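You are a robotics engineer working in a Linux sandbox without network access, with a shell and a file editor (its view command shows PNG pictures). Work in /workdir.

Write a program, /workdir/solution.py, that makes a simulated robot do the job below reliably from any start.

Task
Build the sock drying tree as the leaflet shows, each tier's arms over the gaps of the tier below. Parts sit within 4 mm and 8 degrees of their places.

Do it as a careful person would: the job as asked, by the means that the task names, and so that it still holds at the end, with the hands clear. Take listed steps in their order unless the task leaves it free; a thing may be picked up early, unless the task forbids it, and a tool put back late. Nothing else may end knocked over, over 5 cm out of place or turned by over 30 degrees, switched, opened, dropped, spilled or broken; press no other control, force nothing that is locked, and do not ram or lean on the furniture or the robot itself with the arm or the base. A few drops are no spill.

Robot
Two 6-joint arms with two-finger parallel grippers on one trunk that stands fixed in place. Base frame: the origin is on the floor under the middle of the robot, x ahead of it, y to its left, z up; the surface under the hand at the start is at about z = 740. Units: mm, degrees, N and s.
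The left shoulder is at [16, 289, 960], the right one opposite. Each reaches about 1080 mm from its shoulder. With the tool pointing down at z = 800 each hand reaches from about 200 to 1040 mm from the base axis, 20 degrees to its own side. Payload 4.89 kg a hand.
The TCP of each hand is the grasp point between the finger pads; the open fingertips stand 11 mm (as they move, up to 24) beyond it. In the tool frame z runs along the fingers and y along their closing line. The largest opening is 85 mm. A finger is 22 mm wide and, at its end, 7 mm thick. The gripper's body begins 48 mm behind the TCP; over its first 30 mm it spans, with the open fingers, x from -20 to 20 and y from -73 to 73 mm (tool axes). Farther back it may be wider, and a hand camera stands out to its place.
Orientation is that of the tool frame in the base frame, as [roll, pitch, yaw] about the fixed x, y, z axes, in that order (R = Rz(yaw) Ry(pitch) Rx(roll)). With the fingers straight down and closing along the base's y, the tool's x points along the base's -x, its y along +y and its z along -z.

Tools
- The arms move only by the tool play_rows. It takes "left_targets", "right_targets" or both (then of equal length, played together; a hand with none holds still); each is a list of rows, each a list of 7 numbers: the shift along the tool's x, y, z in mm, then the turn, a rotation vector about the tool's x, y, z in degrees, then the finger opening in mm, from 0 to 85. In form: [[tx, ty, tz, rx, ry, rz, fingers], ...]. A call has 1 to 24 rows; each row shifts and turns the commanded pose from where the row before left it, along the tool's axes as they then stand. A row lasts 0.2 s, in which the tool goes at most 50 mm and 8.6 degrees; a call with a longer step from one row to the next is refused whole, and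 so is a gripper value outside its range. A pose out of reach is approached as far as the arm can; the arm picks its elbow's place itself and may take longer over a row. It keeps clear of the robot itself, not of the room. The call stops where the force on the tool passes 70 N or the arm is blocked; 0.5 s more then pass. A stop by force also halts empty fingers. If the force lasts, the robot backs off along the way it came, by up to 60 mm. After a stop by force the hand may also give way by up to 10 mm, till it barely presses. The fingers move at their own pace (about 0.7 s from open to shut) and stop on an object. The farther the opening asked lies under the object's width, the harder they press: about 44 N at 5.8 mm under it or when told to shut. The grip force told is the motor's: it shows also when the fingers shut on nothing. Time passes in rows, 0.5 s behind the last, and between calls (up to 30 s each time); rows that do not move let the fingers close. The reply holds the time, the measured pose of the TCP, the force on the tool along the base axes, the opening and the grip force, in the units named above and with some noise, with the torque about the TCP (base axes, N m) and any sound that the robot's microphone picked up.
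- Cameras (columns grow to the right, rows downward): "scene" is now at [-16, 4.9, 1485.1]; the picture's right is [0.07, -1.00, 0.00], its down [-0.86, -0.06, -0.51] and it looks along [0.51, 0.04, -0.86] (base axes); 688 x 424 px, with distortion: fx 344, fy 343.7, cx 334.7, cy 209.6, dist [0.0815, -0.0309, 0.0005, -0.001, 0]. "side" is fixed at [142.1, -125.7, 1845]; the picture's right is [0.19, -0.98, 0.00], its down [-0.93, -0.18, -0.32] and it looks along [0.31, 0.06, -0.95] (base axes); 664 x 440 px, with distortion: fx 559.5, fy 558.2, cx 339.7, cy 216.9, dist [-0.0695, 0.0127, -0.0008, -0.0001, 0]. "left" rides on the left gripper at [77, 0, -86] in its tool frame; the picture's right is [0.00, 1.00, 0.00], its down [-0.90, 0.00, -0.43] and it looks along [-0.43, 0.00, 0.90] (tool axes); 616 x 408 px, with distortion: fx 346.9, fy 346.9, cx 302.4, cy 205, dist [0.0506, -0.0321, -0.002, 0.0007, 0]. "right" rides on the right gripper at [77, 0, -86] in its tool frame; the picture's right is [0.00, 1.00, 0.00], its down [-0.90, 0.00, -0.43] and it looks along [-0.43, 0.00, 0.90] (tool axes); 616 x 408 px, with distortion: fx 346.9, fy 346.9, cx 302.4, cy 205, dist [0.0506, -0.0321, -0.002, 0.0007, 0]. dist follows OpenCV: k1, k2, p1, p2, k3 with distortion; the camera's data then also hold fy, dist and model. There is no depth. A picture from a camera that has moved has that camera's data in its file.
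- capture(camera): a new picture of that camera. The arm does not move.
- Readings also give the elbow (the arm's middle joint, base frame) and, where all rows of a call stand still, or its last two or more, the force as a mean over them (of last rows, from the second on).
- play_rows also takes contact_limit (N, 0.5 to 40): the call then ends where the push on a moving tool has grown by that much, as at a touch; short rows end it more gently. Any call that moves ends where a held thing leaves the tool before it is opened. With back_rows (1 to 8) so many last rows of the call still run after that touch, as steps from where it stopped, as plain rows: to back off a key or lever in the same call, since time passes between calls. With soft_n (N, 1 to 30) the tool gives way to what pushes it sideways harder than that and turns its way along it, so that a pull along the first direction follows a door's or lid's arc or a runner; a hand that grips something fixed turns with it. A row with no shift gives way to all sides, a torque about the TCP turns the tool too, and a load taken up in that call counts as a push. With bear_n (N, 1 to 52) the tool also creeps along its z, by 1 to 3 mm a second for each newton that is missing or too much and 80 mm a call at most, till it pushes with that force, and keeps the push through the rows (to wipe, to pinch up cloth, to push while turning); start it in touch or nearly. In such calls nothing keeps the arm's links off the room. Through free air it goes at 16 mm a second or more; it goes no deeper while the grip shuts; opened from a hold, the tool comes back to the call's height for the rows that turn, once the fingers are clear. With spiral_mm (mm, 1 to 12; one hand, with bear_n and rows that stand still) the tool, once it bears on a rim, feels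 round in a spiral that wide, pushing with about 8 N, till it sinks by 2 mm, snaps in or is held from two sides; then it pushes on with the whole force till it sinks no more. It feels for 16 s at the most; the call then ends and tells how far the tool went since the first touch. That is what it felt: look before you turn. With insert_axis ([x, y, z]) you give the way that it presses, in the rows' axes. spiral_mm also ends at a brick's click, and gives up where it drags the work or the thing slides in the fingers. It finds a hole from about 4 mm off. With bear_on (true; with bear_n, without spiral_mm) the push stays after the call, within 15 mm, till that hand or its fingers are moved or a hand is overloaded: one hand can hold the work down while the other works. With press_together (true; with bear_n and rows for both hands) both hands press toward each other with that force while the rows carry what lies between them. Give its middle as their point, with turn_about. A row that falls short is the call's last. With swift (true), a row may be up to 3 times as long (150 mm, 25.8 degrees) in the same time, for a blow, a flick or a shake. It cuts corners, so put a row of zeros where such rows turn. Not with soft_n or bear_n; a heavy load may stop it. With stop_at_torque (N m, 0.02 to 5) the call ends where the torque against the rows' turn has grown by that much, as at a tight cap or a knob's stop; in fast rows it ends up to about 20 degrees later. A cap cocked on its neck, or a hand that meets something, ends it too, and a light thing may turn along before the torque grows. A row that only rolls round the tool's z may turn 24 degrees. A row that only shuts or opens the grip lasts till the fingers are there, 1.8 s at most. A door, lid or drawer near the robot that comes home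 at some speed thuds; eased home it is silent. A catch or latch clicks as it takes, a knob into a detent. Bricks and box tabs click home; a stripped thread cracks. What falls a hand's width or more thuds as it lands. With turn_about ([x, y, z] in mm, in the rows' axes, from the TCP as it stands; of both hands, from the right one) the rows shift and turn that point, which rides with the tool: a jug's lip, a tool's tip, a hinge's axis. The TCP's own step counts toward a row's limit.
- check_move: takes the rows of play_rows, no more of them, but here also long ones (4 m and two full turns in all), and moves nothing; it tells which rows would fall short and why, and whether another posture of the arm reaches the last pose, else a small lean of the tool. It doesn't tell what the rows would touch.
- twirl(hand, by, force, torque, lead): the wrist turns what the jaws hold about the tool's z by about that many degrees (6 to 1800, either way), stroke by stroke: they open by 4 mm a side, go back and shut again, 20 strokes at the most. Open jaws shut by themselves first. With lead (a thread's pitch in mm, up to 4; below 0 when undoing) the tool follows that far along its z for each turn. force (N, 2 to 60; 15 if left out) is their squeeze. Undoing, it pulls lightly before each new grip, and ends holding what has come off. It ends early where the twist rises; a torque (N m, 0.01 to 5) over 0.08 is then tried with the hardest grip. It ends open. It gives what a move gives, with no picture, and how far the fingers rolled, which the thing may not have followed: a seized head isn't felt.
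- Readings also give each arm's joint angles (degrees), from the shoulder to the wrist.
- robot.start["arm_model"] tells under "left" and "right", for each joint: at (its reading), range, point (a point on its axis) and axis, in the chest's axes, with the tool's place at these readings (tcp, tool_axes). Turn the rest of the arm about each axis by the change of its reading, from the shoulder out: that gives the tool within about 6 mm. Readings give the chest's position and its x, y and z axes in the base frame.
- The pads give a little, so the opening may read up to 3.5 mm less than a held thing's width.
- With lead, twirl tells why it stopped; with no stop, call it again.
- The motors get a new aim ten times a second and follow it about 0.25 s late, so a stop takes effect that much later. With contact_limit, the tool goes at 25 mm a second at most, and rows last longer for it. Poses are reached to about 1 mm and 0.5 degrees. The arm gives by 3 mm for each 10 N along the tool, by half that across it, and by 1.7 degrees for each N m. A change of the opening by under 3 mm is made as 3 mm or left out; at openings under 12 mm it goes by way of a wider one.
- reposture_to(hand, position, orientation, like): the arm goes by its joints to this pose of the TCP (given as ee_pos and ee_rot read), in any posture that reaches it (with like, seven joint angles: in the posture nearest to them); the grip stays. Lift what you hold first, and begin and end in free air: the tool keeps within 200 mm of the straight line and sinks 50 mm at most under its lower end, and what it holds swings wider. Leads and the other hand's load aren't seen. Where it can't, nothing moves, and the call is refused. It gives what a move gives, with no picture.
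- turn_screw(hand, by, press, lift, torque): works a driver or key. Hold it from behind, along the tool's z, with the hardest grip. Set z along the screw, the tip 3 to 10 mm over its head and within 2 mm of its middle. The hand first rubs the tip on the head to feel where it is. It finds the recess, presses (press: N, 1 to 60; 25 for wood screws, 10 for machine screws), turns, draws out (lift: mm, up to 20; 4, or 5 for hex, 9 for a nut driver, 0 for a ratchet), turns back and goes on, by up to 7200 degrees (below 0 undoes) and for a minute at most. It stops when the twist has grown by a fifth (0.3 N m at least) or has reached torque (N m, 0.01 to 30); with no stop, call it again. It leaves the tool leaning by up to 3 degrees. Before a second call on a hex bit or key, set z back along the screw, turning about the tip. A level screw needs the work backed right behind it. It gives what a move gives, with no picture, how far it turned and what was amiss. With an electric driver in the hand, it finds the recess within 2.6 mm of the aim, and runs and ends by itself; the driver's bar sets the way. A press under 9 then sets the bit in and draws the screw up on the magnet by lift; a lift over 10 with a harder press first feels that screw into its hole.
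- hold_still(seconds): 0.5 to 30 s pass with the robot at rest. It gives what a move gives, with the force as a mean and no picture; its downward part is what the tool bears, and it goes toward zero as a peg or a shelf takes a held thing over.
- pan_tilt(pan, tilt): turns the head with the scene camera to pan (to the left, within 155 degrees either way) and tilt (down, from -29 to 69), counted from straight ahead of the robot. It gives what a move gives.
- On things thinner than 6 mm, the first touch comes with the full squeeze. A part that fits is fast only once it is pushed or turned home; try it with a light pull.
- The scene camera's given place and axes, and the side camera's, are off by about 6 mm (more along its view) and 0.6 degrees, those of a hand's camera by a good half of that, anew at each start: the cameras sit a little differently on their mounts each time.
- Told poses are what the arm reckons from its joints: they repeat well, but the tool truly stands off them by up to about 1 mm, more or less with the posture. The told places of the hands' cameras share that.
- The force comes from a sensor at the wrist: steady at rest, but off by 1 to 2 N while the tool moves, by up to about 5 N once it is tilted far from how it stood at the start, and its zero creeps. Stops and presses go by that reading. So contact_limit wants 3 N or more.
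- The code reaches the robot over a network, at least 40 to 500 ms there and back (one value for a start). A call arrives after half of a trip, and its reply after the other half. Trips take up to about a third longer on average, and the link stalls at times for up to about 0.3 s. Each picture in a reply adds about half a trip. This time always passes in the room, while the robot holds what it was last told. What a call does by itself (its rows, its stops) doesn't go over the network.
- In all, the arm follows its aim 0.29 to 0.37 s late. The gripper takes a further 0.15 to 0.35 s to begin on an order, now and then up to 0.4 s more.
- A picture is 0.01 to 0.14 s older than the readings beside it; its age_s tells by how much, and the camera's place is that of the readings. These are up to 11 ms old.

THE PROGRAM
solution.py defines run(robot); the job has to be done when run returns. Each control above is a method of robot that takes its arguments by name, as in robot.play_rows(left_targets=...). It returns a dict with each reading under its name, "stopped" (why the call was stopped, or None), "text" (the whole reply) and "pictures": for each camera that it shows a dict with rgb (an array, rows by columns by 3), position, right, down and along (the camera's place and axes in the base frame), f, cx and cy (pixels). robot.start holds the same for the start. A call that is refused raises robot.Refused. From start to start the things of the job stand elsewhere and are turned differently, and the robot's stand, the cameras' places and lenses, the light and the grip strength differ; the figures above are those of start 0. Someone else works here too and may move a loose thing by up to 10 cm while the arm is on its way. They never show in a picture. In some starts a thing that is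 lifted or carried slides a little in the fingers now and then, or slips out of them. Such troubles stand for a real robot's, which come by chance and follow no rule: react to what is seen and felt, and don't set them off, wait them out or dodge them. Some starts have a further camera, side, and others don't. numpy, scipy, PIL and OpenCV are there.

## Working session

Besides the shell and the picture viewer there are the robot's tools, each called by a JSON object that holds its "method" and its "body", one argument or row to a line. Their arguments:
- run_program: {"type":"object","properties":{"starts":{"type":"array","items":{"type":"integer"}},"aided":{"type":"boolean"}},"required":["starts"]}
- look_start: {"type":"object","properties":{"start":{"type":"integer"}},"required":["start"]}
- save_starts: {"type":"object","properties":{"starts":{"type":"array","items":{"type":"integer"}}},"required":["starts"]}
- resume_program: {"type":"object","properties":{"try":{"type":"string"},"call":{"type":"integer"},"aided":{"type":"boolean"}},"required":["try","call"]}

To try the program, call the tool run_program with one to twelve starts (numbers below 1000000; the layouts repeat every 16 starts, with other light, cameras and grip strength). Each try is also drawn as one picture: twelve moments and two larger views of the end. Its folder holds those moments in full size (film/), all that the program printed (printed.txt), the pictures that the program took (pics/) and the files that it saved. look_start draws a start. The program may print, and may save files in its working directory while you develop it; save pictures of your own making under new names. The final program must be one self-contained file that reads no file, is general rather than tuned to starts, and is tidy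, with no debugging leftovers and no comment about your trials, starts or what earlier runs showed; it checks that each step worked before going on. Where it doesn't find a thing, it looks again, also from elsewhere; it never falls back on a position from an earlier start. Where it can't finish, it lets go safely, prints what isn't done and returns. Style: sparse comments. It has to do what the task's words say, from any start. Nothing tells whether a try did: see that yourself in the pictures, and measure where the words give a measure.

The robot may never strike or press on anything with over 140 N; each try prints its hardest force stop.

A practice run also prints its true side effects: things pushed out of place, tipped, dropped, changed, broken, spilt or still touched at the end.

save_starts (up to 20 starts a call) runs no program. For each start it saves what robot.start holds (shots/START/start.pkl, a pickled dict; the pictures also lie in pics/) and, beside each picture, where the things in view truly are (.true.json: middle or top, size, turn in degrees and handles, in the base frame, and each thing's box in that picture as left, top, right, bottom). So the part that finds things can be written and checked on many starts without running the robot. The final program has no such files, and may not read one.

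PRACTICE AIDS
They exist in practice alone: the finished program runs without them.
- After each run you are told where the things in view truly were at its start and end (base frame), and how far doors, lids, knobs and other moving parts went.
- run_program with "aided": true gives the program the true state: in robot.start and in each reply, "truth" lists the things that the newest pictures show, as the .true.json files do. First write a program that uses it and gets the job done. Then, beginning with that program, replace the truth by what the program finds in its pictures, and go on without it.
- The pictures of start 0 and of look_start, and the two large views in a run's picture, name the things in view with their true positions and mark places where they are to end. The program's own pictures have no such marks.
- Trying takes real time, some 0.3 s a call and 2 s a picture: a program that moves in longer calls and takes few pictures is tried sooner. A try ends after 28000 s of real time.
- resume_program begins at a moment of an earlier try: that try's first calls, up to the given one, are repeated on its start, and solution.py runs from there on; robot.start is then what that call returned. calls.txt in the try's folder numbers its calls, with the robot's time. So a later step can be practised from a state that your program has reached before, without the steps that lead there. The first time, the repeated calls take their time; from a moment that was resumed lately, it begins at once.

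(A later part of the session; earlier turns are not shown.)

```bash
cd /workdir/dev; cat dbg.py rev.py show.py sim.py build.sh t6.py; ls ../runs/013_start1; for s in 0 8; do echo == $s; tail -12 ../runs/013_start$s/log.txt; done
```

```text
# ================================================================ DEV ONLY
import pickle as _pk, time as _tm
np.set_printoptions(precision=2, suppress=True, linewidth=200)
_LOG = []
_F = open('log.txt', 'w')
_print = print
def print(*a, **k):
    _print(*a, file=_F, flush=True)
    if not str(a[0]).startswith(('  ', '>')): _print(*a, '@%d' % _STATE['calls'])
_STATE = {'t': 0, 'calls': 0}
_refine, _run = refine, run


def refine(views, guesses, standing=(), **kw):
    import sys
    before = [g.pose for g in guesses]
    out = _refine(views, guesses, standing, **kw)
    who = sys._getframe(1).f_code.co_name
    _LOG.append(dict(who=who, t=_STATE['t'], kw=kw, standing=[(s.name, T) for s, T in standing],
                     views=[dict(told=v.told, pose=v.pose, fitted=v.fitted, screens=[(b.boxes, T) for b, T in v.screens], balance=v.bal, sig=v.sig) for v in views],
                     guesses=[dict(name=g.shape.name, pose=g.pose, before=b, prior=g.prior, about=g.about, spread=g.spread, fit=g.fit, support=g.support) for g, b in zip(guesses, before)]))
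    print('   fit#%d %s' % (len(_LOG) - 1, who), ' | '.join('%s %.2f/%d %s d%s' % (g.shape.name, g.fit, g.support, g.pose[:3, 3].round(1).tolist(), g.drift().round(1).tolist()) for g in guesses),
          ('mount %s %s' % (out[:3, 3], rotvec(out[:3, :3]))) if 'mount_slack' in kw else '')
    return out


_vinit = View.__init__
def _view_init(self, picture, mount=np.eye(4), balance=(1, 1, 1), screens=()):
    _vinit(self, picture, mount, balance, screens); self.bal = balance; self.sig = int(picture['rgb'][::7, ::11].astype(int).sum())
View.__init__ = _view_init


def _trace(cls, name):
    f = getattr(cls, name)
    def g(self, *a, **k):
        def s(x):
            if isinstance(x, tuple): return '/'.join(s(y) for y in x)
            return getattr(x, 'name', None) or (str(x) if isinstance(x, (int, float, str)) else '.')
        print('>', name, *[s(x) for x in a], 't=%.0f call=%d cpu=%.0f' % (_STATE['t'], _STATE['calls'], _tm.process_time()))
        try:
            return f(self, *a, **k)
        except Trouble as e:
            print('  !!', name, e); raise
    setattr(cls, name, g)


for _n in _TRACED.split():
    if hasattr(Job, _n): _trace(Job, _n)
_play = Hand.play
def _hplay(self, path, **o):
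    goal = path[-1]
    r = _play(self, path, **o)
    print('   play', self.name[0], len(path), o or '', self.pose[:3, 3], 'e', (self.pose[:3, 3] - goal[:3, 3]).round(1), '%.1f' % twist(self.pose, goal), 'F', self.force.round(1), 'w', self.width, r or '')
    return r
Hand.play = _hplay


class _Robot:
    def __init__(self, r): self._r = r; self.start = r.start; self.Refused = r.Refused
    def __getattr__(self, n):
        f = getattr(self._r, n)
        def g(**k):
            _STATE['calls'] += 1
            r = f(**k)
            _STATE['t'] = r.get('time_s', _STATE['t'])
            if n == 'check_move' and 'short' in r['text']: print('   check:', r['text'][:230])
            extra = [l for l in r['text'].split('\n') if n != 'check_move' and n != 'capture' and not l.startswith(('left_', 'right_', 'chest', 'head', 'time', 'left joints', 'right joints'))]
            if extra: print('   extra:', extra)
            return r
        return g


def run(robot):
    try:
        _run(_Robot(robot))
    finally:
        _pk.dump(_LOG, open('fits.pkl', 'wb'))
        print('END t=%.0f calls=%d cpu=%.0f' % (_STATE['t'], _STATE['calls'], _tm.process_time()))
"""rev.py RUN fit# ... : overlays of logged fits -> /tmp/v.png"""
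from tools import *
import os
SH={s.name:s for s in (FOOT,STEM,ARM,FINIAL,CUP,SOCKET)}
def rundir(r): a,_,b=str(r).partition('/'); return sorted(glob.glob('/workdir/runs/%03d_start%s'%(int(a),b or '*')))[0]
_c={}
def load(r):
    if r not in _c:
        D=rundir(r); L=pickle.load(open(D+'/fits.pkl','rb'))
        P=[(f[:-5]+'.png',json.load(open(f))) for f in sorted(glob.glob(D+'/pics/*.json')) if not f.endswith('true.json')]
        _c[r]=(L,[(f,d) for f,d in P if 'position' in d])
    return _c[r]
def views_of(r,n):
    L,P=load(r); e=L[n]; out=[]
    for v in e['views']:
        c=[(f,d) for f,d in P if np.allclose(d['position'],v['told'][:3,3],atol=.02)]
        if 'sig' in v and len(c)>1: c=[min(c,key=lambda x:abs(int(cv2.imread(x[0])[::7,::11].astype(int).sum())-v['sig']))]
        w=View(pic(c[0][0]),balance=v['balance'],screens=[(Boxes(b),T) for b,T in v['screens']]); w.pose=v['pose']; w.fitted=v['fitted']; w.file=c[0][0]
        out.append(w)
    return e,out
if __name__=='__main__':
    ims=[]; out=int(os.environ.get('S',480))
    for a in sys.argv[2:]:
        e,V=views_of(sys.argv[1],int(a))
        for v in V:
            ims.append(overlay(v,[(SH[g['name']],g['pose']) for g in e['guesses']],[(SH[n],T) for n,T in e['standing']],half=float(os.environ['H']) if 'H' in os.environ else None,out=out,
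              label='#%s %s '%(a,os.path.basename(v.file))+' '.join('%.2f'%g['fit'] for g in e['guesses'])))
    grid(ims,min(len(ims),int(os.environ.get('C',2))))
import sys,pickle,cv2,numpy as np
def load(f):
    if f.endswith('.pkl'): return pickle.load(open(f,'rb'))['rgb'][:,:,::-1].copy()
    return cv2.imread(f)
cols=int(sys.argv[1]); sc=float(sys.argv[2]); fs=sys.argv[3:]
ims=[]
for f in fs:
    crop=None
    if '@' in f: f,c=f.split('@'); crop=list(map(int,c.split(',')))
    im=load(f)
    if crop: im=im[crop[1]:crop[3],crop[0]:crop[2]]
    im=cv2.resize(im,None,fx=sc,fy=sc,interpolation=cv2.INTER_CUBIC if sc>1 else cv2.INTER_AREA)
    import os
    if os.environ.get('FLIP'): im=im[::-1,::-1].copy()
    cv2.putText(im,f.split('/')[-1],(4,14),0,.5,(0,0,255),1); ims.append(im)
H=max(i.shape[0] for i in ims);W=max(i.shape[1] for i in ims)
ims=[cv2.copyMakeBorder(i,0,H-i.shape[0],0,W-i.shape[1],0) for i in ims]
while len(ims)%cols: ims.append(ims[0]*0)
cv2.imwrite(os.environ.get('OUT','/tmp/v.png'),np.vstack([np.hstack(ims[i:i+cols]) for i in range(0,len(ims),cols)]))
"""offline Hand model"""
from tools import *
exec(open('/workdir/dev/c_motion.py').read())
class R:
    def __init__(s,n=0): s.start=pickle.load(open('/workdir/shots/%d/start.pkl'%n,'rb'))
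def ray(view,u,v):
    K=np.array([[view.focal[0],0,view.centre[0]],[0,view.focal[1],view.centre[1]],[0,0,1]])
    x,y=cv2.undistortPoints(np.array([[[u,v]]],float),K,view.dist)[0,0]
    return view.pose[:3,:3]@[x,y,1]
def hit(view,u,v,z=None,y=None):
    d=ray(view,u,v); t=(z-view.eye[2])/d[2] if z is not None else (y-view.eye[1])/d[1]
    return view.eye+t*d
#!/bin/bash
# build.sh [final] [extra file]
cd /workdir/dev
cat a_vision.py b_find.py c_motion.py d_task.py > ../solution.py
if [ "$1" != final ]; then
  echo "_TRACED='prepare calibrate find_foot find pick watch carry insert release confirm park add recover'" >> ../solution.py
  cat dbg.py $1 >> ../solution.py
fi
python3 -c "import ast;ast.parse(open('/workdir/solution.py').read())"
from sim import *
def table_edge(view, z, foot):
    plan = Plan(view, z, 4.0, ((foot[0] - 100, foot[1] - 800), (foot[0] + 450, foot[1] - 420)))
    yellow = plan.of(view.level[..., 0] - view.level[..., 2])
    step = np.median(yellow[:, 6:] - yellow[:, :-6], 0)
    return plan.low[1] + plan.cell * (np.convolve(step, np.ones(5), 'same').argmax() + 3), step.max()
r=R(6); h=Hand(r,'right'); h.limits[2,1]=180
for n in range(16):
    th=json.load(open('../shots/%d/pics/000_scene.true.json'%n))['things']
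    foot=[t['centre'] for t in th if 'foot' in t['name']][0]
    arms=sorted([t for t in th if t['name']=='wooden arm'],key=lambda t:t['centre'][0])
    e,st=table_edge(View(pic('../shots/%d/pics/000_scene.png'%n)),740,foot)
    s='%2d foot %d %d edge %d (%.2f) rel %d arm0 %s |'%(n,foot[0],foot[1],e,st,foot[1]-e,arms[0]['centre'][:2])
    for lean in (15,25,35):
      for roll in (0,15):
        q4=0;wy=1e9
        for t in arms:
            d=heading(wrap(t['yaw'],180)+90); pt=np.sin(np.radians(lean))*d-np.cos(np.radians(lean))*Z
            pt=rotation(d*roll)@pt
            for up in (0,60,150):
                q=h.solve(frame(np.array(t['centre'])-15*pt+up*Z,pt,d))
                if q is None: q4=999; continue
                q4=max(q4,q[2]); wy=min(wy,h.forward(q)[1][3,1]-e)
        s+=' %d/%d: %d %d;'%(lean,roll,q4,wy)
    print(s)
calls.txt
film
film.png
fits.pkl
log.txt
pics
printed.txt
solution.py
== 0
   play r 38  [ 370.  -262.6  835. ] e [-0.6  0.3 -1.2] 0.2 F [-0.8  0.4  1.6] w 21.2 
   fit#150 fit_stored arm 0.94/140 [370.7, -214.6, 761.8] d[-2.2, 0.0, -0.7, -0.0, 0.0, 0.2] 
   play r 5  [ 367.2 -263.   799.8] e [-1.2 -0.1 -1.7] 0.4 F [-0.9  0.6  1.9] w 21.2 
   play r 2  [ 369.4 -262.8  802. ] e [1.  0.1 0.5] 0.2 F [-0.8  0.9  1.3] w 21.2 
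   play r 10 {'contact_limit': 8} [ 369.2 -262.7  776.1] e [0.8 0.2 0.6] 0.2 F [-0.7  0.7  2.1] w 21.2 
   play r 3  [ 369.1 -262.7  776.1] e [0.7 0.2 0.6] 0.2 F [-0.6  0.8  1.8] w 12.0 
   play r 9  [ 369.1 -262.6  846. ] e [0.7 0.3 0.5] 0.2 F [-0.8  0.4  0.5] w 12.0 
> carry right arm/2 t=389 call=201 cpu=60
  !! carry the socket is out of reach
  !! add the socket is out of reach
TROUBLE the socket is out of reach
END t=389 calls=204 cpu=60
== 8
   play r 31  [ 516.  -276.4  835.8] e [ 2.3  0.8 -0.6] 0.3 F [-0.6  0.6  0.3] w 20.9 
   play r 2  [ 513.9 -277.   837. ] e [0.2 0.2 0.6] 0.4 F [0.2 0.2 0.7] w 20.9 
   fit#115 fit_stored arm 0.97/116 [511.7, -228.8, 762.7] d[-1.8, 0.1, 0.0, -0.1, -0.0, 0.2] 
   play r 5  [ 511.6 -277.2  802.7] e [-0.3 -0.1  0.3] 0.3 F [-0.4  0.9  1. ] w 20.9 
   play r 10 {'contact_limit': 8} [ 512.2 -277.2  777. ] e [ 0.3 -0.1  0.6] 0.3 F [-0.6  0.8  0.3] w 20.9 
   play r 3  [ 512.4 -277.2  777.1] e [ 0.5 -0.1  0.7] 0.3 F [0.3 1.1 0.6] w 12.1 
   play r 9  [ 511.6 -277.1  847.2] e [-0.3  0.   0.8] 0.3 F [-0.9  0.5  0.1] w 12.1 
> carry right arm/1 t=215 call=101 cpu=36
  !! carry the socket is out of reach
  !! add the socket is out of reach
TROUBLE the socket is out of reach
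END t=215 calls=104 cpu=36
```

```bash
cd /workdir/dev; for s in 1 6 10 11; do echo == $s; tail -45 ../runs/013_start$s/log.txt | cut -c1-220; done
```

```text
== 1
   fit#108 fit_beside_tree arm 0.63/161 [294.3, 34.9, 835.3] d[-0.2, -0.4, 0.8, -0.1, 0.0, 0.3] | stem 0.74/337 [343.7, -5.5, 776.5] d[-0.2, 0.4, -0.2, -0.3, -0.2, 0.8] 
   fit#109 fit_beside_tree arm 0.63/158 [293.6, 35.4, 836.1] d[-1.2, -0.3, 0.4, -0.1, 0.0, 0.3] | stem 0.73/339 [343.7, -5.6, 776.5] d[-0.2, 0.3, -0.2, -0.4, -0.2, 0.8] 
   extra: ["stopped in row 10 (right hand): the force on the tool changed by as much as was asked; the commanded pose now lies on the row's line, as far along as the tool got"]
   play r 24 {'contact_limit': 6} [283.2  39.9 865.8] e [-12.3  10.8  16.4] 0.4 F [-1.1  1.9  1.2] w 11.6 stopped in row 10 (right hand): the force on the tool changed by as much as was asked; the commanded pose now lies
   play r 5  [273.6  47.9 878.4] e [0.3 0.2 0.1] 0.0 F [ 0.4  0.7 -0.2] w 11.6 
   fit#110 fit_beside_tree stem 0.71/340 [343.8, -5.3, 776.5] d[0.1, 0.2, -0.1, -0.3, -0.1, 0.1] 
   fit#111 fit_beside_tree arm 0.60/157 [294.1, 34.7, 835.5] d[0.6, -0.1, 0.6, -0.1, 0.9, 0.1] | stem 0.72/340 [343.8, -5.4, 776.5] d[0.1, 0.2, -0.0, -0.3, -0.1, 0.1] 
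   fit#112 fit_beside_tree arm 0.65/164 [294.7, 34.2, 834.7] d[1.6, -0.1, 1.0, -0.1, 0.9, 0.1] | stem 0.72/340 [343.8, -5.4, 776.5] d[0.1, 0.2, -0.0, -0.3, -0.1, 0.1] 
   extra: ["stopped in row 10 (right hand): the force on the tool changed by as much as was asked; the commanded pose now lies on the row's line, as far along as the tool got"]
   play r 23 {'contact_limit': 6} [283.2  39.4 867.4] e [-12.5  10.1  15.5] 0.3 F [-0.6  1.8  1.1] w 11.6 stopped in row 10 (right hand): the force on the tool changed by as much as was asked; the commanded pose now lies
   play r 5  [272.5  46.8 880.9] e [-0.2 -0.9  0.3] 0.0 F [-0.1  1.   0. ] w 11.6 
   fit#113 fit_beside_tree stem 0.74/335 [343.8, -5.3, 776.5] d[-0.0, 0.0, 0.0, -0.2, 0.0, 0.1] 
   fit#114 fit_beside_tree arm 0.63/160 [294.1, 33.2, 837.0] d[0.3, -0.2, 0.1, -0.0, 0.0, 0.0] | stem 0.75/335 [343.6, -5.2, 776.5] d[-0.1, 0.2, -0.0, -0.2, 0.1, 0.1] 
   fit#115 fit_beside_tree arm 0.61/156 [293.2, 33.8, 838.2] d[-1.1, -0.1, -0.7, -0.0, -0.0, 0.0] | stem 0.75/335 [343.7, -5.4, 776.5] d[-0.0, -0.0, -0.0, -0.2, 0.0, 0.2] 
   extra: ["stopped in row 11 (right hand): the force on the tool changed by as much as was asked; the commanded pose now lies on the row's line, as far along as the tool got"]
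   play r 24 {'contact_limit': 6} [280.8  40.7 865. ] e [-12.2   9.4  15.8] 0.3 F [-0.7  2.   1.2] w 11.6 stopped in row 11 (right hand): the force on the tool changed by as much as was asked; the commanded pose now lies
   play r 5  [270.3  49.6 878.4] e [0.2 0.5 0.1] 0.1 F [0.7 1.7 0.3] w 11.6 
   fit#116 fit_beside_tree stem 0.73/332 [343.8, -5.3, 776.5] d[0.2, -0.1, 0.0, -0.0, -0.0, 0.2] 
   fit#117 fit_beside_tree arm 0.59/172 [291.7, 35.9, 834.6] d[-0.1, 0.2, -0.1, -0.0, -0.1, 0.0] | stem 0.73/332 [343.9, -5.1, 776.5] d[0.3, 0.0, 0.1, -0.1, -0.0, 0.2] 
   fit#118 fit_beside_tree arm 0.56/168 [290.8, 36.7, 835.4] d[-1.3, 0.2, -0.8, -0.0, -0.6, 0.0] | stem 0.73/332 [343.9, -5.3, 776.5] d[0.2, -0.1, 0.1, -0.0, -0.0, 0.1] 
   extra: ["stopped in row 11 (right hand): the force on the tool changed by as much as was asked; the commanded pose now lies on the row's line, as far along as the tool got"]
   play r 24 {'contact_limit': 6} [281.5  39.1 866. ] e [-11.8  10.   15.5] 0.5 F [-0.6  1.8  0.9] w 11.6 stopped in row 11 (right hand): the force on the tool changed by as much as was asked; the commanded pose now lies
   play r 5  [270.1  47.4 879.5] e [-0.7 -0.1  0.1] 0.0 F [0.  1.1 0. ] w 11.6 
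   fit#119 fit_beside_tree stem 0.74/334 [343.9, -5.4, 776.5] d[0.0, -0.2, 0.0, -0.2, -0.1, 0.9] 
   fit#120 fit_beside_tree arm 0.62/162 [290.9, 34.6, 836.4] d[-0.9, -0.1, -0.6, -0.0, -0.1, 0.0] | stem 0.74/333 [343.9, -5.6, 776.5] d[-0.0, -0.4, 0.0, -0.2, -0.1, 0.7] 
   fit#121 fit_beside_tree arm 0.62/162 [291.0, 34.6, 836.4] d[-0.9, -0.1, -0.6, 0.0, -0.1, -0.0] | stem 0.75/333 [343.9, -5.5, 776.6] d[-0.0, -0.4, 0.0, -0.2, -0.1, 0.7] 
   extra: ["stopped in row 10 (right hand): the force on the tool changed by as much as was asked; the commanded pose now lies on the row's line, as far along as the tool got"]
   play r 24 {'contact_limit': 6} [281.8  40.4 865.6] e [-13.5   9.6  16.2] 0.3 F [0.3 1.2 0.4] w 11.6 stopped in row 10 (right hand): the force on the tool changed by as much as was asked; the commanded pose now lies on
   play r 5  [271.3  48.5 877.5] e [-0.3  0.3 -0.6] 0.0 F [-0.4  1.3  0.2] w 11.6 
   fit#122 fit_beside_tree stem 0.75/334 [344.0, -5.3, 776.6] d[0.1, 0.2, 0.0, -0.1, 0.0, -0.9] 
   fit#123 fit_beside_tree arm 0.61/170 [292.6, 35.0, 834.0] d[0.5, 0.1, 0.6, -0.0, 0.1, 0.0] | stem 0.74/334 [344.0, -5.3, 776.6] d[0.1, 0.3, 0.0, -0.1, 0.0, -0.8] 
   fit#124 fit_beside_tree arm 0.57/165 [291.8, 35.6, 834.9] d[-0.7, 0.1, -0.0, -0.0, 0.1, 0.0] | stem 0.75/334 [344.0, -5.3, 776.6] d[0.1, 0.2, 0.0, -0.1, 0.0, -0.9] 
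   extra: ["stopped in row 11 (right hand): the force on the tool changed by as much as was asked; the commanded pose now lies on the row's line, as far along as the tool got"]
   play r 24 {'contact_limit': 6} [283.8  39.  868.6] e [-13.1  10.1  15.6] 0.5 F [-1.1  1.7  1. ] w 11.6 stopped in row 11 (right hand): the force on the tool changed by as much as was asked; the commanded pose now lies
   play r 5  [273.9  47.3 881.1] e [ 0.3  0.2 -0.1] 0.5 F [-0.1  0.8  0.6] w 11.6 
   fit#125 fit_beside_tree stem 0.75/341 [344.0, -5.2, 776.6] d[0.0, 0.1, 0.0, -0.0, 0.1, 0.3] 
   fit#126 fit_beside_tree arm 0.64/157 [295.1, 33.5, 837.1] d[0.5, -0.0, 0.2, 0.0, 0.1, -0.0] | stem 0.76/341 [344.0, -5.1, 776.6] d[0.0, 0.2, 0.0, -0.0, 0.1, 0.3] 
   fit#127 fit_beside_tree arm 0.63/152 [294.3, 34.1, 838.1] d[-0.8, 0.0, -0.4, 0.0, 0.1, -0.0] | stem 0.75/341 [344.0, -5.2, 776.6] d[0.0, 0.1, 0.0, -0.0, 0.1, 0.3] 
   extra: ["stopped in row 10 (right hand): the force on the tool changed by as much as was asked; the commanded pose now lies on the row's line, as far along as the tool got"]
   play r 24 {'contact_limit': 6} [279.4  43.  864.2] e [-12.7  10.6  16.5] 0.7 F [-0.3  1.5  1. ] w 11.6 stopped in row 10 (right hand): the force on the tool changed by as much as was asked; the commanded pose now lies
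   play r 5  [269.4  49.9 876.3] e [-0.  -0.9 -0.3] 0.1 F [-0.1  1.6  0.2] w 11.6 
  !! insert the arm does not go in
  !! add the arm does not go in
TROUBLE the arm does not go in
END t=211 calls=114 cpu=44
== 6
   fit#155 fit_beside_tree arm 0.62/131 [468.7, 5.3, 895.0] d[-0.0, -0.1, 0.5, 0.0, 0.3, -0.0] | stem 0.64/309 [446.7, 66.4, 836.3] d[-0.0, 0.1, -0.0, -0.0, 0.1, -0.0] 
   fit#156 fit_beside_tree arm 0.72/130 [468.4, 5.9, 898.0] d[-0.6, -0.1, -2.3, 0.0, 0.9, -0.0] | stem 0.64/309 [446.8, 66.4, 836.3] d[-0.0, 0.1, -0.1, -0.0, 0.1, -0.1] 
   extra: ["stopped in row 9 (right hand): the force on the tool changed by as much as was asked; the commanded pose now lies on the row's line, as far along as the tool got"]
   play r 24 {'contact_limit': 6} [474.5  -9.  924.4] e [  6.3 -17.   19.3] 0.4 F [ 0.5 -0.5  0.1] w 11.5 stopped in row 9 (right hand): the force on the tool changed by as much as was asked; the commanded pose now lies 
   play r 4  [478.  -19.2 934.4] e [-0.1 -0.5 -0.2] 0.4 F [-0.8  0.1 -1.1] w 11.5 
   fit#157 fit_beside_tree stem 0.62/306 [446.5, 66.9, 836.2] d[-0.3, 0.5, -0.1, 0.0, 0.0, 0.2] 
   fit#158 fit_beside_tree arm 0.71/130 [468.7, 5.4, 895.8] d[-0.1, -0.2, -0.0, 0.0, 0.1, -0.0] | stem 0.64/306 [446.5, 66.9, 836.1] d[-0.2, 0.5, -0.2, 0.0, 0.0, 0.1] 
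   fit#159 fit_beside_tree arm 0.65/129 [469.3, 4.3, 893.5] d[-0.3, -0.1, 2.1, -0.0, -0.7, 0.1] | stem 0.63/306 [446.5, 66.9, 836.1] d[-0.3, 0.5, -0.1, 0.0, -0.0, 0.3] 
   extra: ["stopped in row 9 (right hand): the force on the tool changed by as much as was asked; the commanded pose now lies on the row's line, as far along as the tool got"]
   play r 24 {'contact_limit': 6} [474.2  -8.2 924.8] e [  6.4 -18.2  18.5] 0.3 F [ 0.4 -0.9  0.2] w 11.5 stopped in row 9 (right hand): the force on the tool changed by as much as was asked; the commanded pose now lies 
   play r 4  [477.7 -18.6 934.1] e [-0.1 -0.9 -0.6] 0.0 F [-0.4  0.7 -0.8] w 11.5 
   fit#160 fit_beside_tree stem 0.65/308 [446.3, 66.8, 836.0] d[-0.2, -0.0, -0.1, -0.0, -0.1, -0.1] 
   fit#161 fit_beside_tree arm 0.72/128 [469.0, 5.9, 895.1] d[-0.2, 0.1, 0.6, -0.0, 0.3, 0.0] | stem 0.65/308 [446.3, 66.8, 836.0] d[-0.2, -0.1, -0.1, -0.1, -0.0, -0.3] 
   fit#162 fit_beside_tree arm 0.61/129 [469.6, 4.6, 892.6] d[-0.3, 0.2, 2.7, -0.1, -0.8, 0.1] | stem 0.66/308 [446.2, 66.8, 836.0] d[-0.3, -0.1, -0.1, 0.0, -0.1, -0.1] 
   extra: ["stopped in row 8 (right hand): the force on the tool changed by as much as was asked; the commanded pose now lies on the row's line, as far along as the tool got"]
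   play r 24 {'contact_limit': 6} [474.8 -10.1 923.1] e [  6.9 -17.7  19.2] 0.2 F [-0.3 -0.6  0.3] w 11.5 stopped in row 8 (right hand): the force on the tool changed by as much as was asked; the commanded pose now lies 
   play r 4  [477.5 -19.8 931.8] e [-0.8 -0.4 -1.1] 0.5 F [-0.4  0.6 -1.2] w 11.5 
   fit#163 fit_beside_tree stem 0.61/306 [446.3, 66.8, 836.0] d[0.0, -0.0, -0.0, 0.0, 0.0, 0.5] 
   fit#164 fit_beside_tree arm 0.71/131 [468.8, 4.3, 892.6] d[0.1, -0.1, -0.2, 0.0, -0.3, -0.0] | stem 0.63/306 [446.4, 66.8, 836.0] d[0.1, -0.0, -0.1, 0.0, 0.1, 0.4] 
   fit#165 fit_beside_tree arm 0.68/129 [469.4, 2.7, 889.4] d[-0.2, -0.0, 2.9, -0.0, -1.0, 0.0] | stem 0.63/306 [446.3, 66.8, 836.1] d[0.0, 0.1, 0.1, 0.1, 0.2, 0.2] 
   extra: ["stopped in row 8 (right hand): the force on the tool changed by as much as was asked; the commanded pose now lies on the row's line, as far along as the tool got"]
   play r 24 {'contact_limit': 6} [476.7  -9.1 923.6] e [  6.9 -18.6  18.5] 0.3 F [ 0.1 -0.1 -0.6] w 11.5 stopped in row 8 (right hand): the force on the tool changed by as much as was asked; the commanded pose now lies 
   play r 4  [479.7 -18.3 932.2] e [-0.5 -0.  -1.1] 0.0 F [ 0.1  0.2 -1.1] w 11.5 
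   fit#166 fit_beside_tree stem 0.65/308 [446.3, 66.8, 836.0] d[-0.0, 0.0, 0.1, -0.0, -0.0, 0.0] 
   fit#167 fit_beside_tree arm 0.72/129 [470.6, 6.0, 893.5] d[-0.1, -0.1, -0.3, -0.0, -0.1, 0.0] | stem 0.65/308 [446.4, 66.8, 836.0] d[0.0, 0.0, 0.0, 0.0, -0.0, -0.0] 
   fit#168 fit_beside_tree arm 0.68/129 [471.3, 4.5, 890.3] d[-0.1, -0.1, 2.3, -0.0, -1.5, 0.1] | stem 0.65/308 [446.4, 66.9, 836.1] d[0.0, 0.1, 0.1, 0.0, 0.0, -0.1] 
   extra: ["stopped in row 8 (right hand): the force on the tool changed by as much as was asked; the commanded pose now lies on the row's line, as far along as the tool got"]
   play r 24 {'contact_limit': 6} [473.7  -9.9 923.7] e [  7.1 -18.2  18.9] 0.5 F [ 0.  -1.7  1. ] w 11.5 stopped in row 8 (right hand): the force on the tool changed by as much as was asked; the commanded pose now lies 
   play r 4  [476.8 -19.5 933.2] e [-0.4 -0.4 -0.2] 0.0 F [-0.5  0.7 -0.8] w 11.5 
   fit#169 fit_beside_tree stem 0.64/308 [446.3, 66.8, 836.0] d[-0.1, -0.0, 0.0, 0.0, -0.1, 0.1] 
   fit#170 fit_beside_tree arm 0.71/129 [467.6, 4.7, 894.1] d[0.1, -0.0, 0.2, -0.0, -0.3, 0.0] | stem 0.64/308 [446.4, 66.8, 836.0] d[-0.0, -0.0, 0.0, 0.0, -0.1, 0.1] 
   fit#171 fit_beside_tree arm 0.71/131 [467.6, 4.7, 894.2] d[0.1, -0.0, 0.2, -0.0, -0.3, 0.0] | stem 0.63/308 [446.3, 66.8, 836.0] d[-0.0, -0.0, 0.0, 0.0, -0.0, 0.1] 
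   extra: ["stopped in row 23 (right hand): the force on the tool changed by as much as was asked; the commanded pose now lies on the row's line, as far along as the tool got"]
   play r 24 {'contact_limit': 6} [468.1   9.1 909.8] e [ 0.8 -2.3  1.9] 0.3 F [-0.1 -0.8  0.2] w 11.5 stopped in row 23 (right hand): the force on the tool changed by as much as was asked; the commanded pose now lies on
   play r 9  [477.5 -15.9 935.9] e [-0.3  0.5 -0.7] 0.0 F [-0.3  0.5 -1.1] w 11.5 
   fit#172 fit_beside_tree stem 0.63/315 [446.6, 66.6, 836.4] d[0.3, -0.1, 0.4, -0.6, -0.1, 0.6] 
   fit#173 fit_beside_tree arm 0.71/130 [468.1, 9.2, 896.9] d[0.5, -0.0, 0.3, 0.0, 0.7, -0.1] | stem 0.64/315 [446.7, 66.6, 836.3] d[0.3, -0.2, 0.3, -0.6, -0.1, 0.6] 
   fit#174 fit_beside_tree arm 0.63/129 [469.0, 7.4, 894.8] d[-0.5, 0.0, 2.4, -0.0, -0.2, 0.0] | stem 0.64/315 [446.6, 66.6, 836.4] d[0.2, -0.1, 0.4, -0.6, -0.1, 0.6] 
   extra: ["stopped in row 9 (right hand): the force on the tool changed by as much as was asked; the commanded pose now lies on the row's line, as far along as the tool got"]
   play r 24 {'contact_limit': 6} [477.  -10.1 922. ] e [  6.9 -16.8  18.4] 0.3 F [ 0.1 -0.6  0.2] w 11.5 stopped in row 9 (right hand): the force on the tool changed by as much as was asked; the commanded pose now lies 
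   play r 5  [480.9 -20.4 932.3] e [-0.  -0.4 -0.4] 0.1 F [-0.7  0.1 -1.4] w 11.5 
  !! insert the arm does not go in
  !! add the arm does not go in
TROUBLE the arm does not go in
END t=501 calls=244 cpu=75
== 10
   play r 9  [ 504.3 -271.3  846.1] e [ 1.  -0.4  0.6] 0.6 F [ 0.6  0.3 -1.2] w 12.0 
> carry right arm/0 t=306 call=162 cpu=52
   play r 36  [481.3 124.2 939.3] e [ 1.9  1.  -1.1] 0.2 F [ 0.5  0.2 -1.3] w 11.5 
   play r 2  [479.3 123.  940.6] e [-0.1 -0.2  0.2] 0.2 F [ 1.2  0.2 -0.9] w 11.5 
> insert right arm/0 t=316 call=166 cpu=52
   fit#137 fit_beside_tree stem 0.71/329 [484.8, 33.9, 837.0] d[0.0, 0.1, 0.1, 0.1, 0.1, -0.1] 
   fit#138 fit_beside_tree arm 0.54/142 [482.2, 96.2, 897.2] d[0.8, -0.0, -0.5, -0.0, 1.4, 0.1] | stem 0.72/329 [484.7, 33.9, 837.0] d[-0.0, 0.1, 0.1, 0.1, 0.1, -0.0] 
   fit#139 fit_beside_tree arm 0.83/143 [481.9, 94.4, 898.8] d[1.4, -0.0, -1.3, -0.1, 3.2, 0.2] | stem 0.71/327 [484.8, 33.9, 837.0] d[0.0, 0.2, 0.1, 0.1, 0.1, 0.0] 
   play r 23 {'contact_limit': 6} [479.8  95.4 911.5] e [-0.7 -0.   0.5] 0.3 F [1.  0.7 0.4] w 11.5 
> release right t=324 call=169 cpu=54
   play r 3  [479.8  95.4 911.2] e [-0.7 -0.   0.2] 0.3 F [ 0.9 -0.1 -0.5] w 28.3 
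   play r 8  [480.4  94.8 985.7] e [ 0.6 -0.6 -0.5] 0.1 F [ 0.8 -0.4 -1.4] w 28.3 
> confirm right arm/0 . t=328 call=171 cpu=54
   fit#140 fit_beside_tree stem 0.74/328 [484.5, 33.9, 836.8] d[-0.2, -0.0, -0.2, -0.3, 0.0, -0.1] 
   fit#141 fit_beside_tree arm 0.76/239 [483.6, 70.2, 867.3] d[-0.3, 0.0, -0.1, 0.6, -1.7, -0.0] | stem 0.73/327 [484.4, 34.0, 836.9] d[-0.3, 0.1, -0.1, -0.4, 0.1, -0.1] 
   fit#142 fit_beside_tree arm 0.76/239 [483.6, 70.2, 867.4] d[-0.3, 0.0, -0.1, 0.6, -1.7, -0.0] | stem 0.73/327 [484.4, 34.0, 836.9] d[-0.3, 0.1, -0.1, -0.4, 0.1, -0.1] 
   seat error [-0.2  0.1 -0.2] 1.8
> add arm/1 t=328 call=173 cpu=56
> watch left arm/1 t=328 call=173 cpu=56
   play l 4  [389.6 172.  980. ] e [ 0.3  0.2 -0.8] 0.3 F [-3.  -0.1  0.8] w 85.2 
> pick right arm t=331 call=175 cpu=56
   play r 34  [ 471.3 -274.4  836.8] e [ 0.9 -0.2  0.8] 0.2 F [ 1.1 -0.1 -0.9] w 21.1 
   fit#143 fit_stored arm 0.88/132 [467.6, -225.6, 761.7] d[1.7, 0.5, -0.5, -0.1, -0.0, 0.3] 
   play r 5  [ 473.2 -274.1  802.6] e [ 1.1 -0.4  1.1] 0.2 F [ 1.3  0.4 -0.5] w 21.1 
   play r 2  [ 471.8 -273.3  801.5] e [-0.3  0.4  0. ] 0.4 F [ 1.3  0.3 -0.9] w 21.1 
   play r 10 {'contact_limit': 8} [ 471.5 -273.6  774.9] e [-0.6  0.1 -0.6] 0.4 F [ 1.1  0.3 -0.2] w 21.1 
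   play r 3  [ 471.5 -273.5  774.9] e [-0.6  0.2 -0.6] 0.4 F [ 1.1  0.2 -0.4] w 11.5 
   play r 9  [ 471.4 -273.6  845.5] e [-0.7  0.1  0. ] 0.3 F [ 0.7 -0.5 -0.8] w 11.5 
> carry right arm/1 t=350 call=184 cpu=56
   play r 41  [406.4 -29.  930.5] e [-1.6 -0.4 -0.2] 0.3 F [2.6 0.2 0. ] w 11.5 
   play r 2  [408.2 -27.9 930.5] e [ 0.2  0.7 -0.2] 0.5 F [ 3.1  0.1 -0.2] w 11.5 
> insert right arm/1 t=361 call=188 cpu=56
   fit#144 fit_beside_tree stem 0.77/378 [484.4, 33.9, 836.5] d[-0.0, -0.1, -0.3, -0.2, 0.1, 0.1] 
   fit#145 fit_beside_tree arm 0.81/112 [430.9, 0.8, 898.0] d[-0.4, -0.7, -1.0, 0.1, -0.2, -0.2] | stem 0.76/379 [484.0, 34.1, 836.4] d[-0.4, 0.1, -0.5, -0.1, 0.0, 0.1] 
   fit#146 fit_beside_tree arm 0.79/113 [430.9, 0.8, 898.0] d[-0.4, -0.7, -1.1, 0.1, -0.3, -0.2] | stem 0.76/379 [484.0, 34.1, 836.4] d[-0.4, 0.1, -0.5, -0.1, 0.0, 0.1] 
   play r 24 {'contact_limit': 6} [431.3 -12.4 900.7] e [-0.4  0.3  0.4] 0.6 F [ 2.1 -0.3 -0.2] w 11.5 
> release right t=369 call=191 cpu=58
   play r 3  [431.3 -12.3 900.7] e [-0.4  0.4  0.4] 0.6 F [ 2.3 -0.1 -0.1] w 28.3 
   play r 8  [431.1 -12.4 975.6] e [-0.2 -0.1 -0.1] 0.1 F [ 1.  -0.6 -2.9] w 28.8 
> confirm right arm/1 . t=373 call=193 cpu=58
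   fit#147 fit_beside_tree stem 0.18/284 [484.0, 33.8, 836.1] d[-0.0, -0.3, -0.3, -0.1, 0.0, 1.6] 
  !! confirm the tree is not where it was
  !! add the tree is not where it was
TROUBLE the tree is not where it was
END t=373 calls=198 cpu=59
== 11
   play r 10 {'contact_limit': 8} [ 600.7 -341.5  775.2] e [-1.   0.3 -0.1] 0.3 F [-1.9  0.7 -0.7] w 20.8 
   play r 3  [ 600.7 -341.6  775.3] e [-1.   0.2 -0. ] 0.3 F [-1.8  0.6 -0.5] w 11.5 
   play r 9  [ 601.5 -341.6  845.4] e [-0.2  0.2  0.1] 0.3 F [-1.7  1.  -0.8] w 11.5 
> carry right arm/0 t=317 call=166 cpu=53
   play r 36  [629.6  26.  939.6] e [ 0.4 -0.1 -0.1] 0.2 F [-1.6  1.8 -0.7] w 11.5 
> insert right arm/0 t=326 call=169 cpu=53
   fit#140 fit_beside_tree stem 0.72/323 [615.0, -61.4, 836.9] d[0.2, 0.4, 0.0, 0.1, 0.1, 0.2] 
   fit#141 fit_beside_tree arm 0.75/143 [627.0, 0.5, 896.9] d[0.4, -0.2, -0.9, 0.4, 0.2, -0.8] | stem 0.72/325 [614.9, -61.2, 836.9] d[0.1, 0.5, -0.1, 0.2, 0.0, 0.2] 
   fit#142 fit_beside_tree arm 0.84/140 [626.9, 0.6, 897.0] d[0.4, -0.8, -1.0, 0.0, 0.1, -0.1] | stem 0.72/325 [614.6, -61.2, 836.9] d[-0.2, 0.6, -0.1, 0.1, 0.1, 0.2] 
   play r 23 {'contact_limit': 6} [623.9  -0.2 910.5] e [0.5 0.8 0.4] 0.3 F [-0.9  1.5 -0. ] w 11.5 
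> release right t=334 call=172 cpu=55
   play r 3  [623.9  -0.2 910.5] e [0.5 0.8 0.4] 0.4 F [-1.   1.5 -0.4] w 28.3 
   play r 8  [623.8  -0.1 984.9] e [-0.1  0.1 -0.6] 0.0 F [-1.7  1.1 -0.7] w 28.3 
> confirm right arm/0 . t=338 call=174 cpu=55
   fit#143 fit_beside_tree stem 0.75/339 [614.9, -61.5, 836.7] d[0.3, -0.2, -0.1, -0.1, 0.0, -0.2] 
   fit#144 fit_beside_tree arm 0.55/238 [621.2, -26.4, 866.6] d[-0.5, -0.0, -1.0, -0.1, 0.3, 0.0] | stem 0.76/339 [614.8, -61.6, 837.0] d[0.2, -0.4, 0.2, -0.1, 0.0, -0.2] 
   fit#145 fit_beside_tree arm 0.80/234 [621.2, -26.2, 867.1] d[-0.3, -0.0, -0.5, -0.0, -1.9, -0.0] | stem 0.76/339 [614.8, -61.5, 836.9] d[0.2, -0.3, 0.0, -0.1, 0.0, -0.2] 
   seat error [-0.4 -0.  -0.6] 1.9
> add arm/1 t=338 call=176 cpu=58
> watch left arm/1 t=338 call=176 cpu=58
   play l 5  [572.5 100.9 980. ] e [ 0.7  0.6 -0.3] 0.3 F [0.2 0.2 2. ] w 85.2 
> pick right arm t=342 call=178 cpu=58
   play r 34  [ 568.6 -340.5  834.1] e [-0.1 -0.1 -1.3] 0.2 F [-1.3  0.3  0.1] w 21.6 
   fit#146 fit_stored arm 0.91/118 [571.9, -292.3, 761.4] d[1.6, -0.3, -0.3, -0.0, 0.0, 0.1] 
   play r 5  [ 569.8 -340.2  799.7] e [-0.6  0.4 -1.4] 0.2 F [-1.4  0.4  0. ] w 21.6 
   play r 2  [ 570.5 -340.2  801.2] e [0.1 0.4 0.1] 0.2 F [-2.2  1.7 -0.3] w 21.6 
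   play r 10 {'contact_limit': 8} [ 570.8 -340.4  775.6] e [0.4 0.2 0.5] 0.2 F [-1.4  0.9  0.2] w 21.6 
   play r 3  [ 570.8 -340.3  775.6] e [0.4 0.3 0.5] 0.2 F [-1.1  0.7  0.3] w 11.5 
   play r 9  [ 570.  -340.2  845.7] e [-0.4  0.4  0.6] 0.2 F [-2.2  0.7 -0.3] w 11.5 
> carry right arm/1 t=362 call=187 cpu=58
   play r 25  [517.7 -81.5 931.3] e [-0.6  0.   0.5] 0.1 F [ 2.1  2.4 -3.3] w 11.5 
> insert right arm/1 t=368 call=190 cpu=58
   fit#147 fit_beside_tree stem 0.71/365 [614.6, -60.7, 836.9] d[-0.2, 0.8, 0.0, 0.0, -0.0, 0.6] 
   fit#148 fit_beside_tree arm 0.48/112 [554.7, -83.2, 896.3] d[-0.4, -0.2, 3.3, -0.1, 4.0, 0.2] | stem 0.70/364 [614.5, -60.6, 837.0] d[-0.3, 0.9, 0.1, -0.1, -0.0, 0.4] 
   fit#149 fit_beside_tree arm 0.72/112 [554.0, -80.3, 897.2] d[0.5, 0.7, 0.4, -0.1, 3.9, 0.3] | stem 0.70/366 [614.3, -60.9, 836.6] d[-0.6, 0.7, -0.2, -0.0, -0.0, 0.3] 
   play r 24 {'contact_limit': 6} [544.6 -70.9 901.6] e [0.3 0.1 0.8] 0.4 F [ 0.8  1.4 -1.7] w 11.5 
> release right t=376 call=193 cpu=60
   play r 3  [544.6 -70.9 901.6] e [0.3 0.1 0.8] 0.4 F [ 1.2  1.5 -2.3] w 28.3 
   play r 8  [544.4 -71.7 975.6] e [-0.2 -0.8 -1. ] 0.1 F [ 0.4  0.8 -6.3] w 28.8 
> confirm right arm/1 . t=380 call=195 cpu=60
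   fit#150 fit_beside_tree stem 0.18/259 [613.8, -61.0, 836.7] d[-0.5, -0.2, 0.1, -0.1, 0.1, 0.7] 
  !! confirm the tree is not where it was
  !! add the tree is not where it was
TROUBLE the tree is not where it was
END t=380 calls=200 cpu=60
```

```bash
cd /workdir/dev; S=500 python3 rev.py 13/10 145 147; cp /tmp/v.png /tmp/v1.png; S=500 python3 rev.py 13/1 126; cp /tmp/v.png /tmp/v2.png;  S=500 python3 rev.py 13/6 158 171; cp /tmp/v.png /tmp/v3.png
```

```text
(no output)
```

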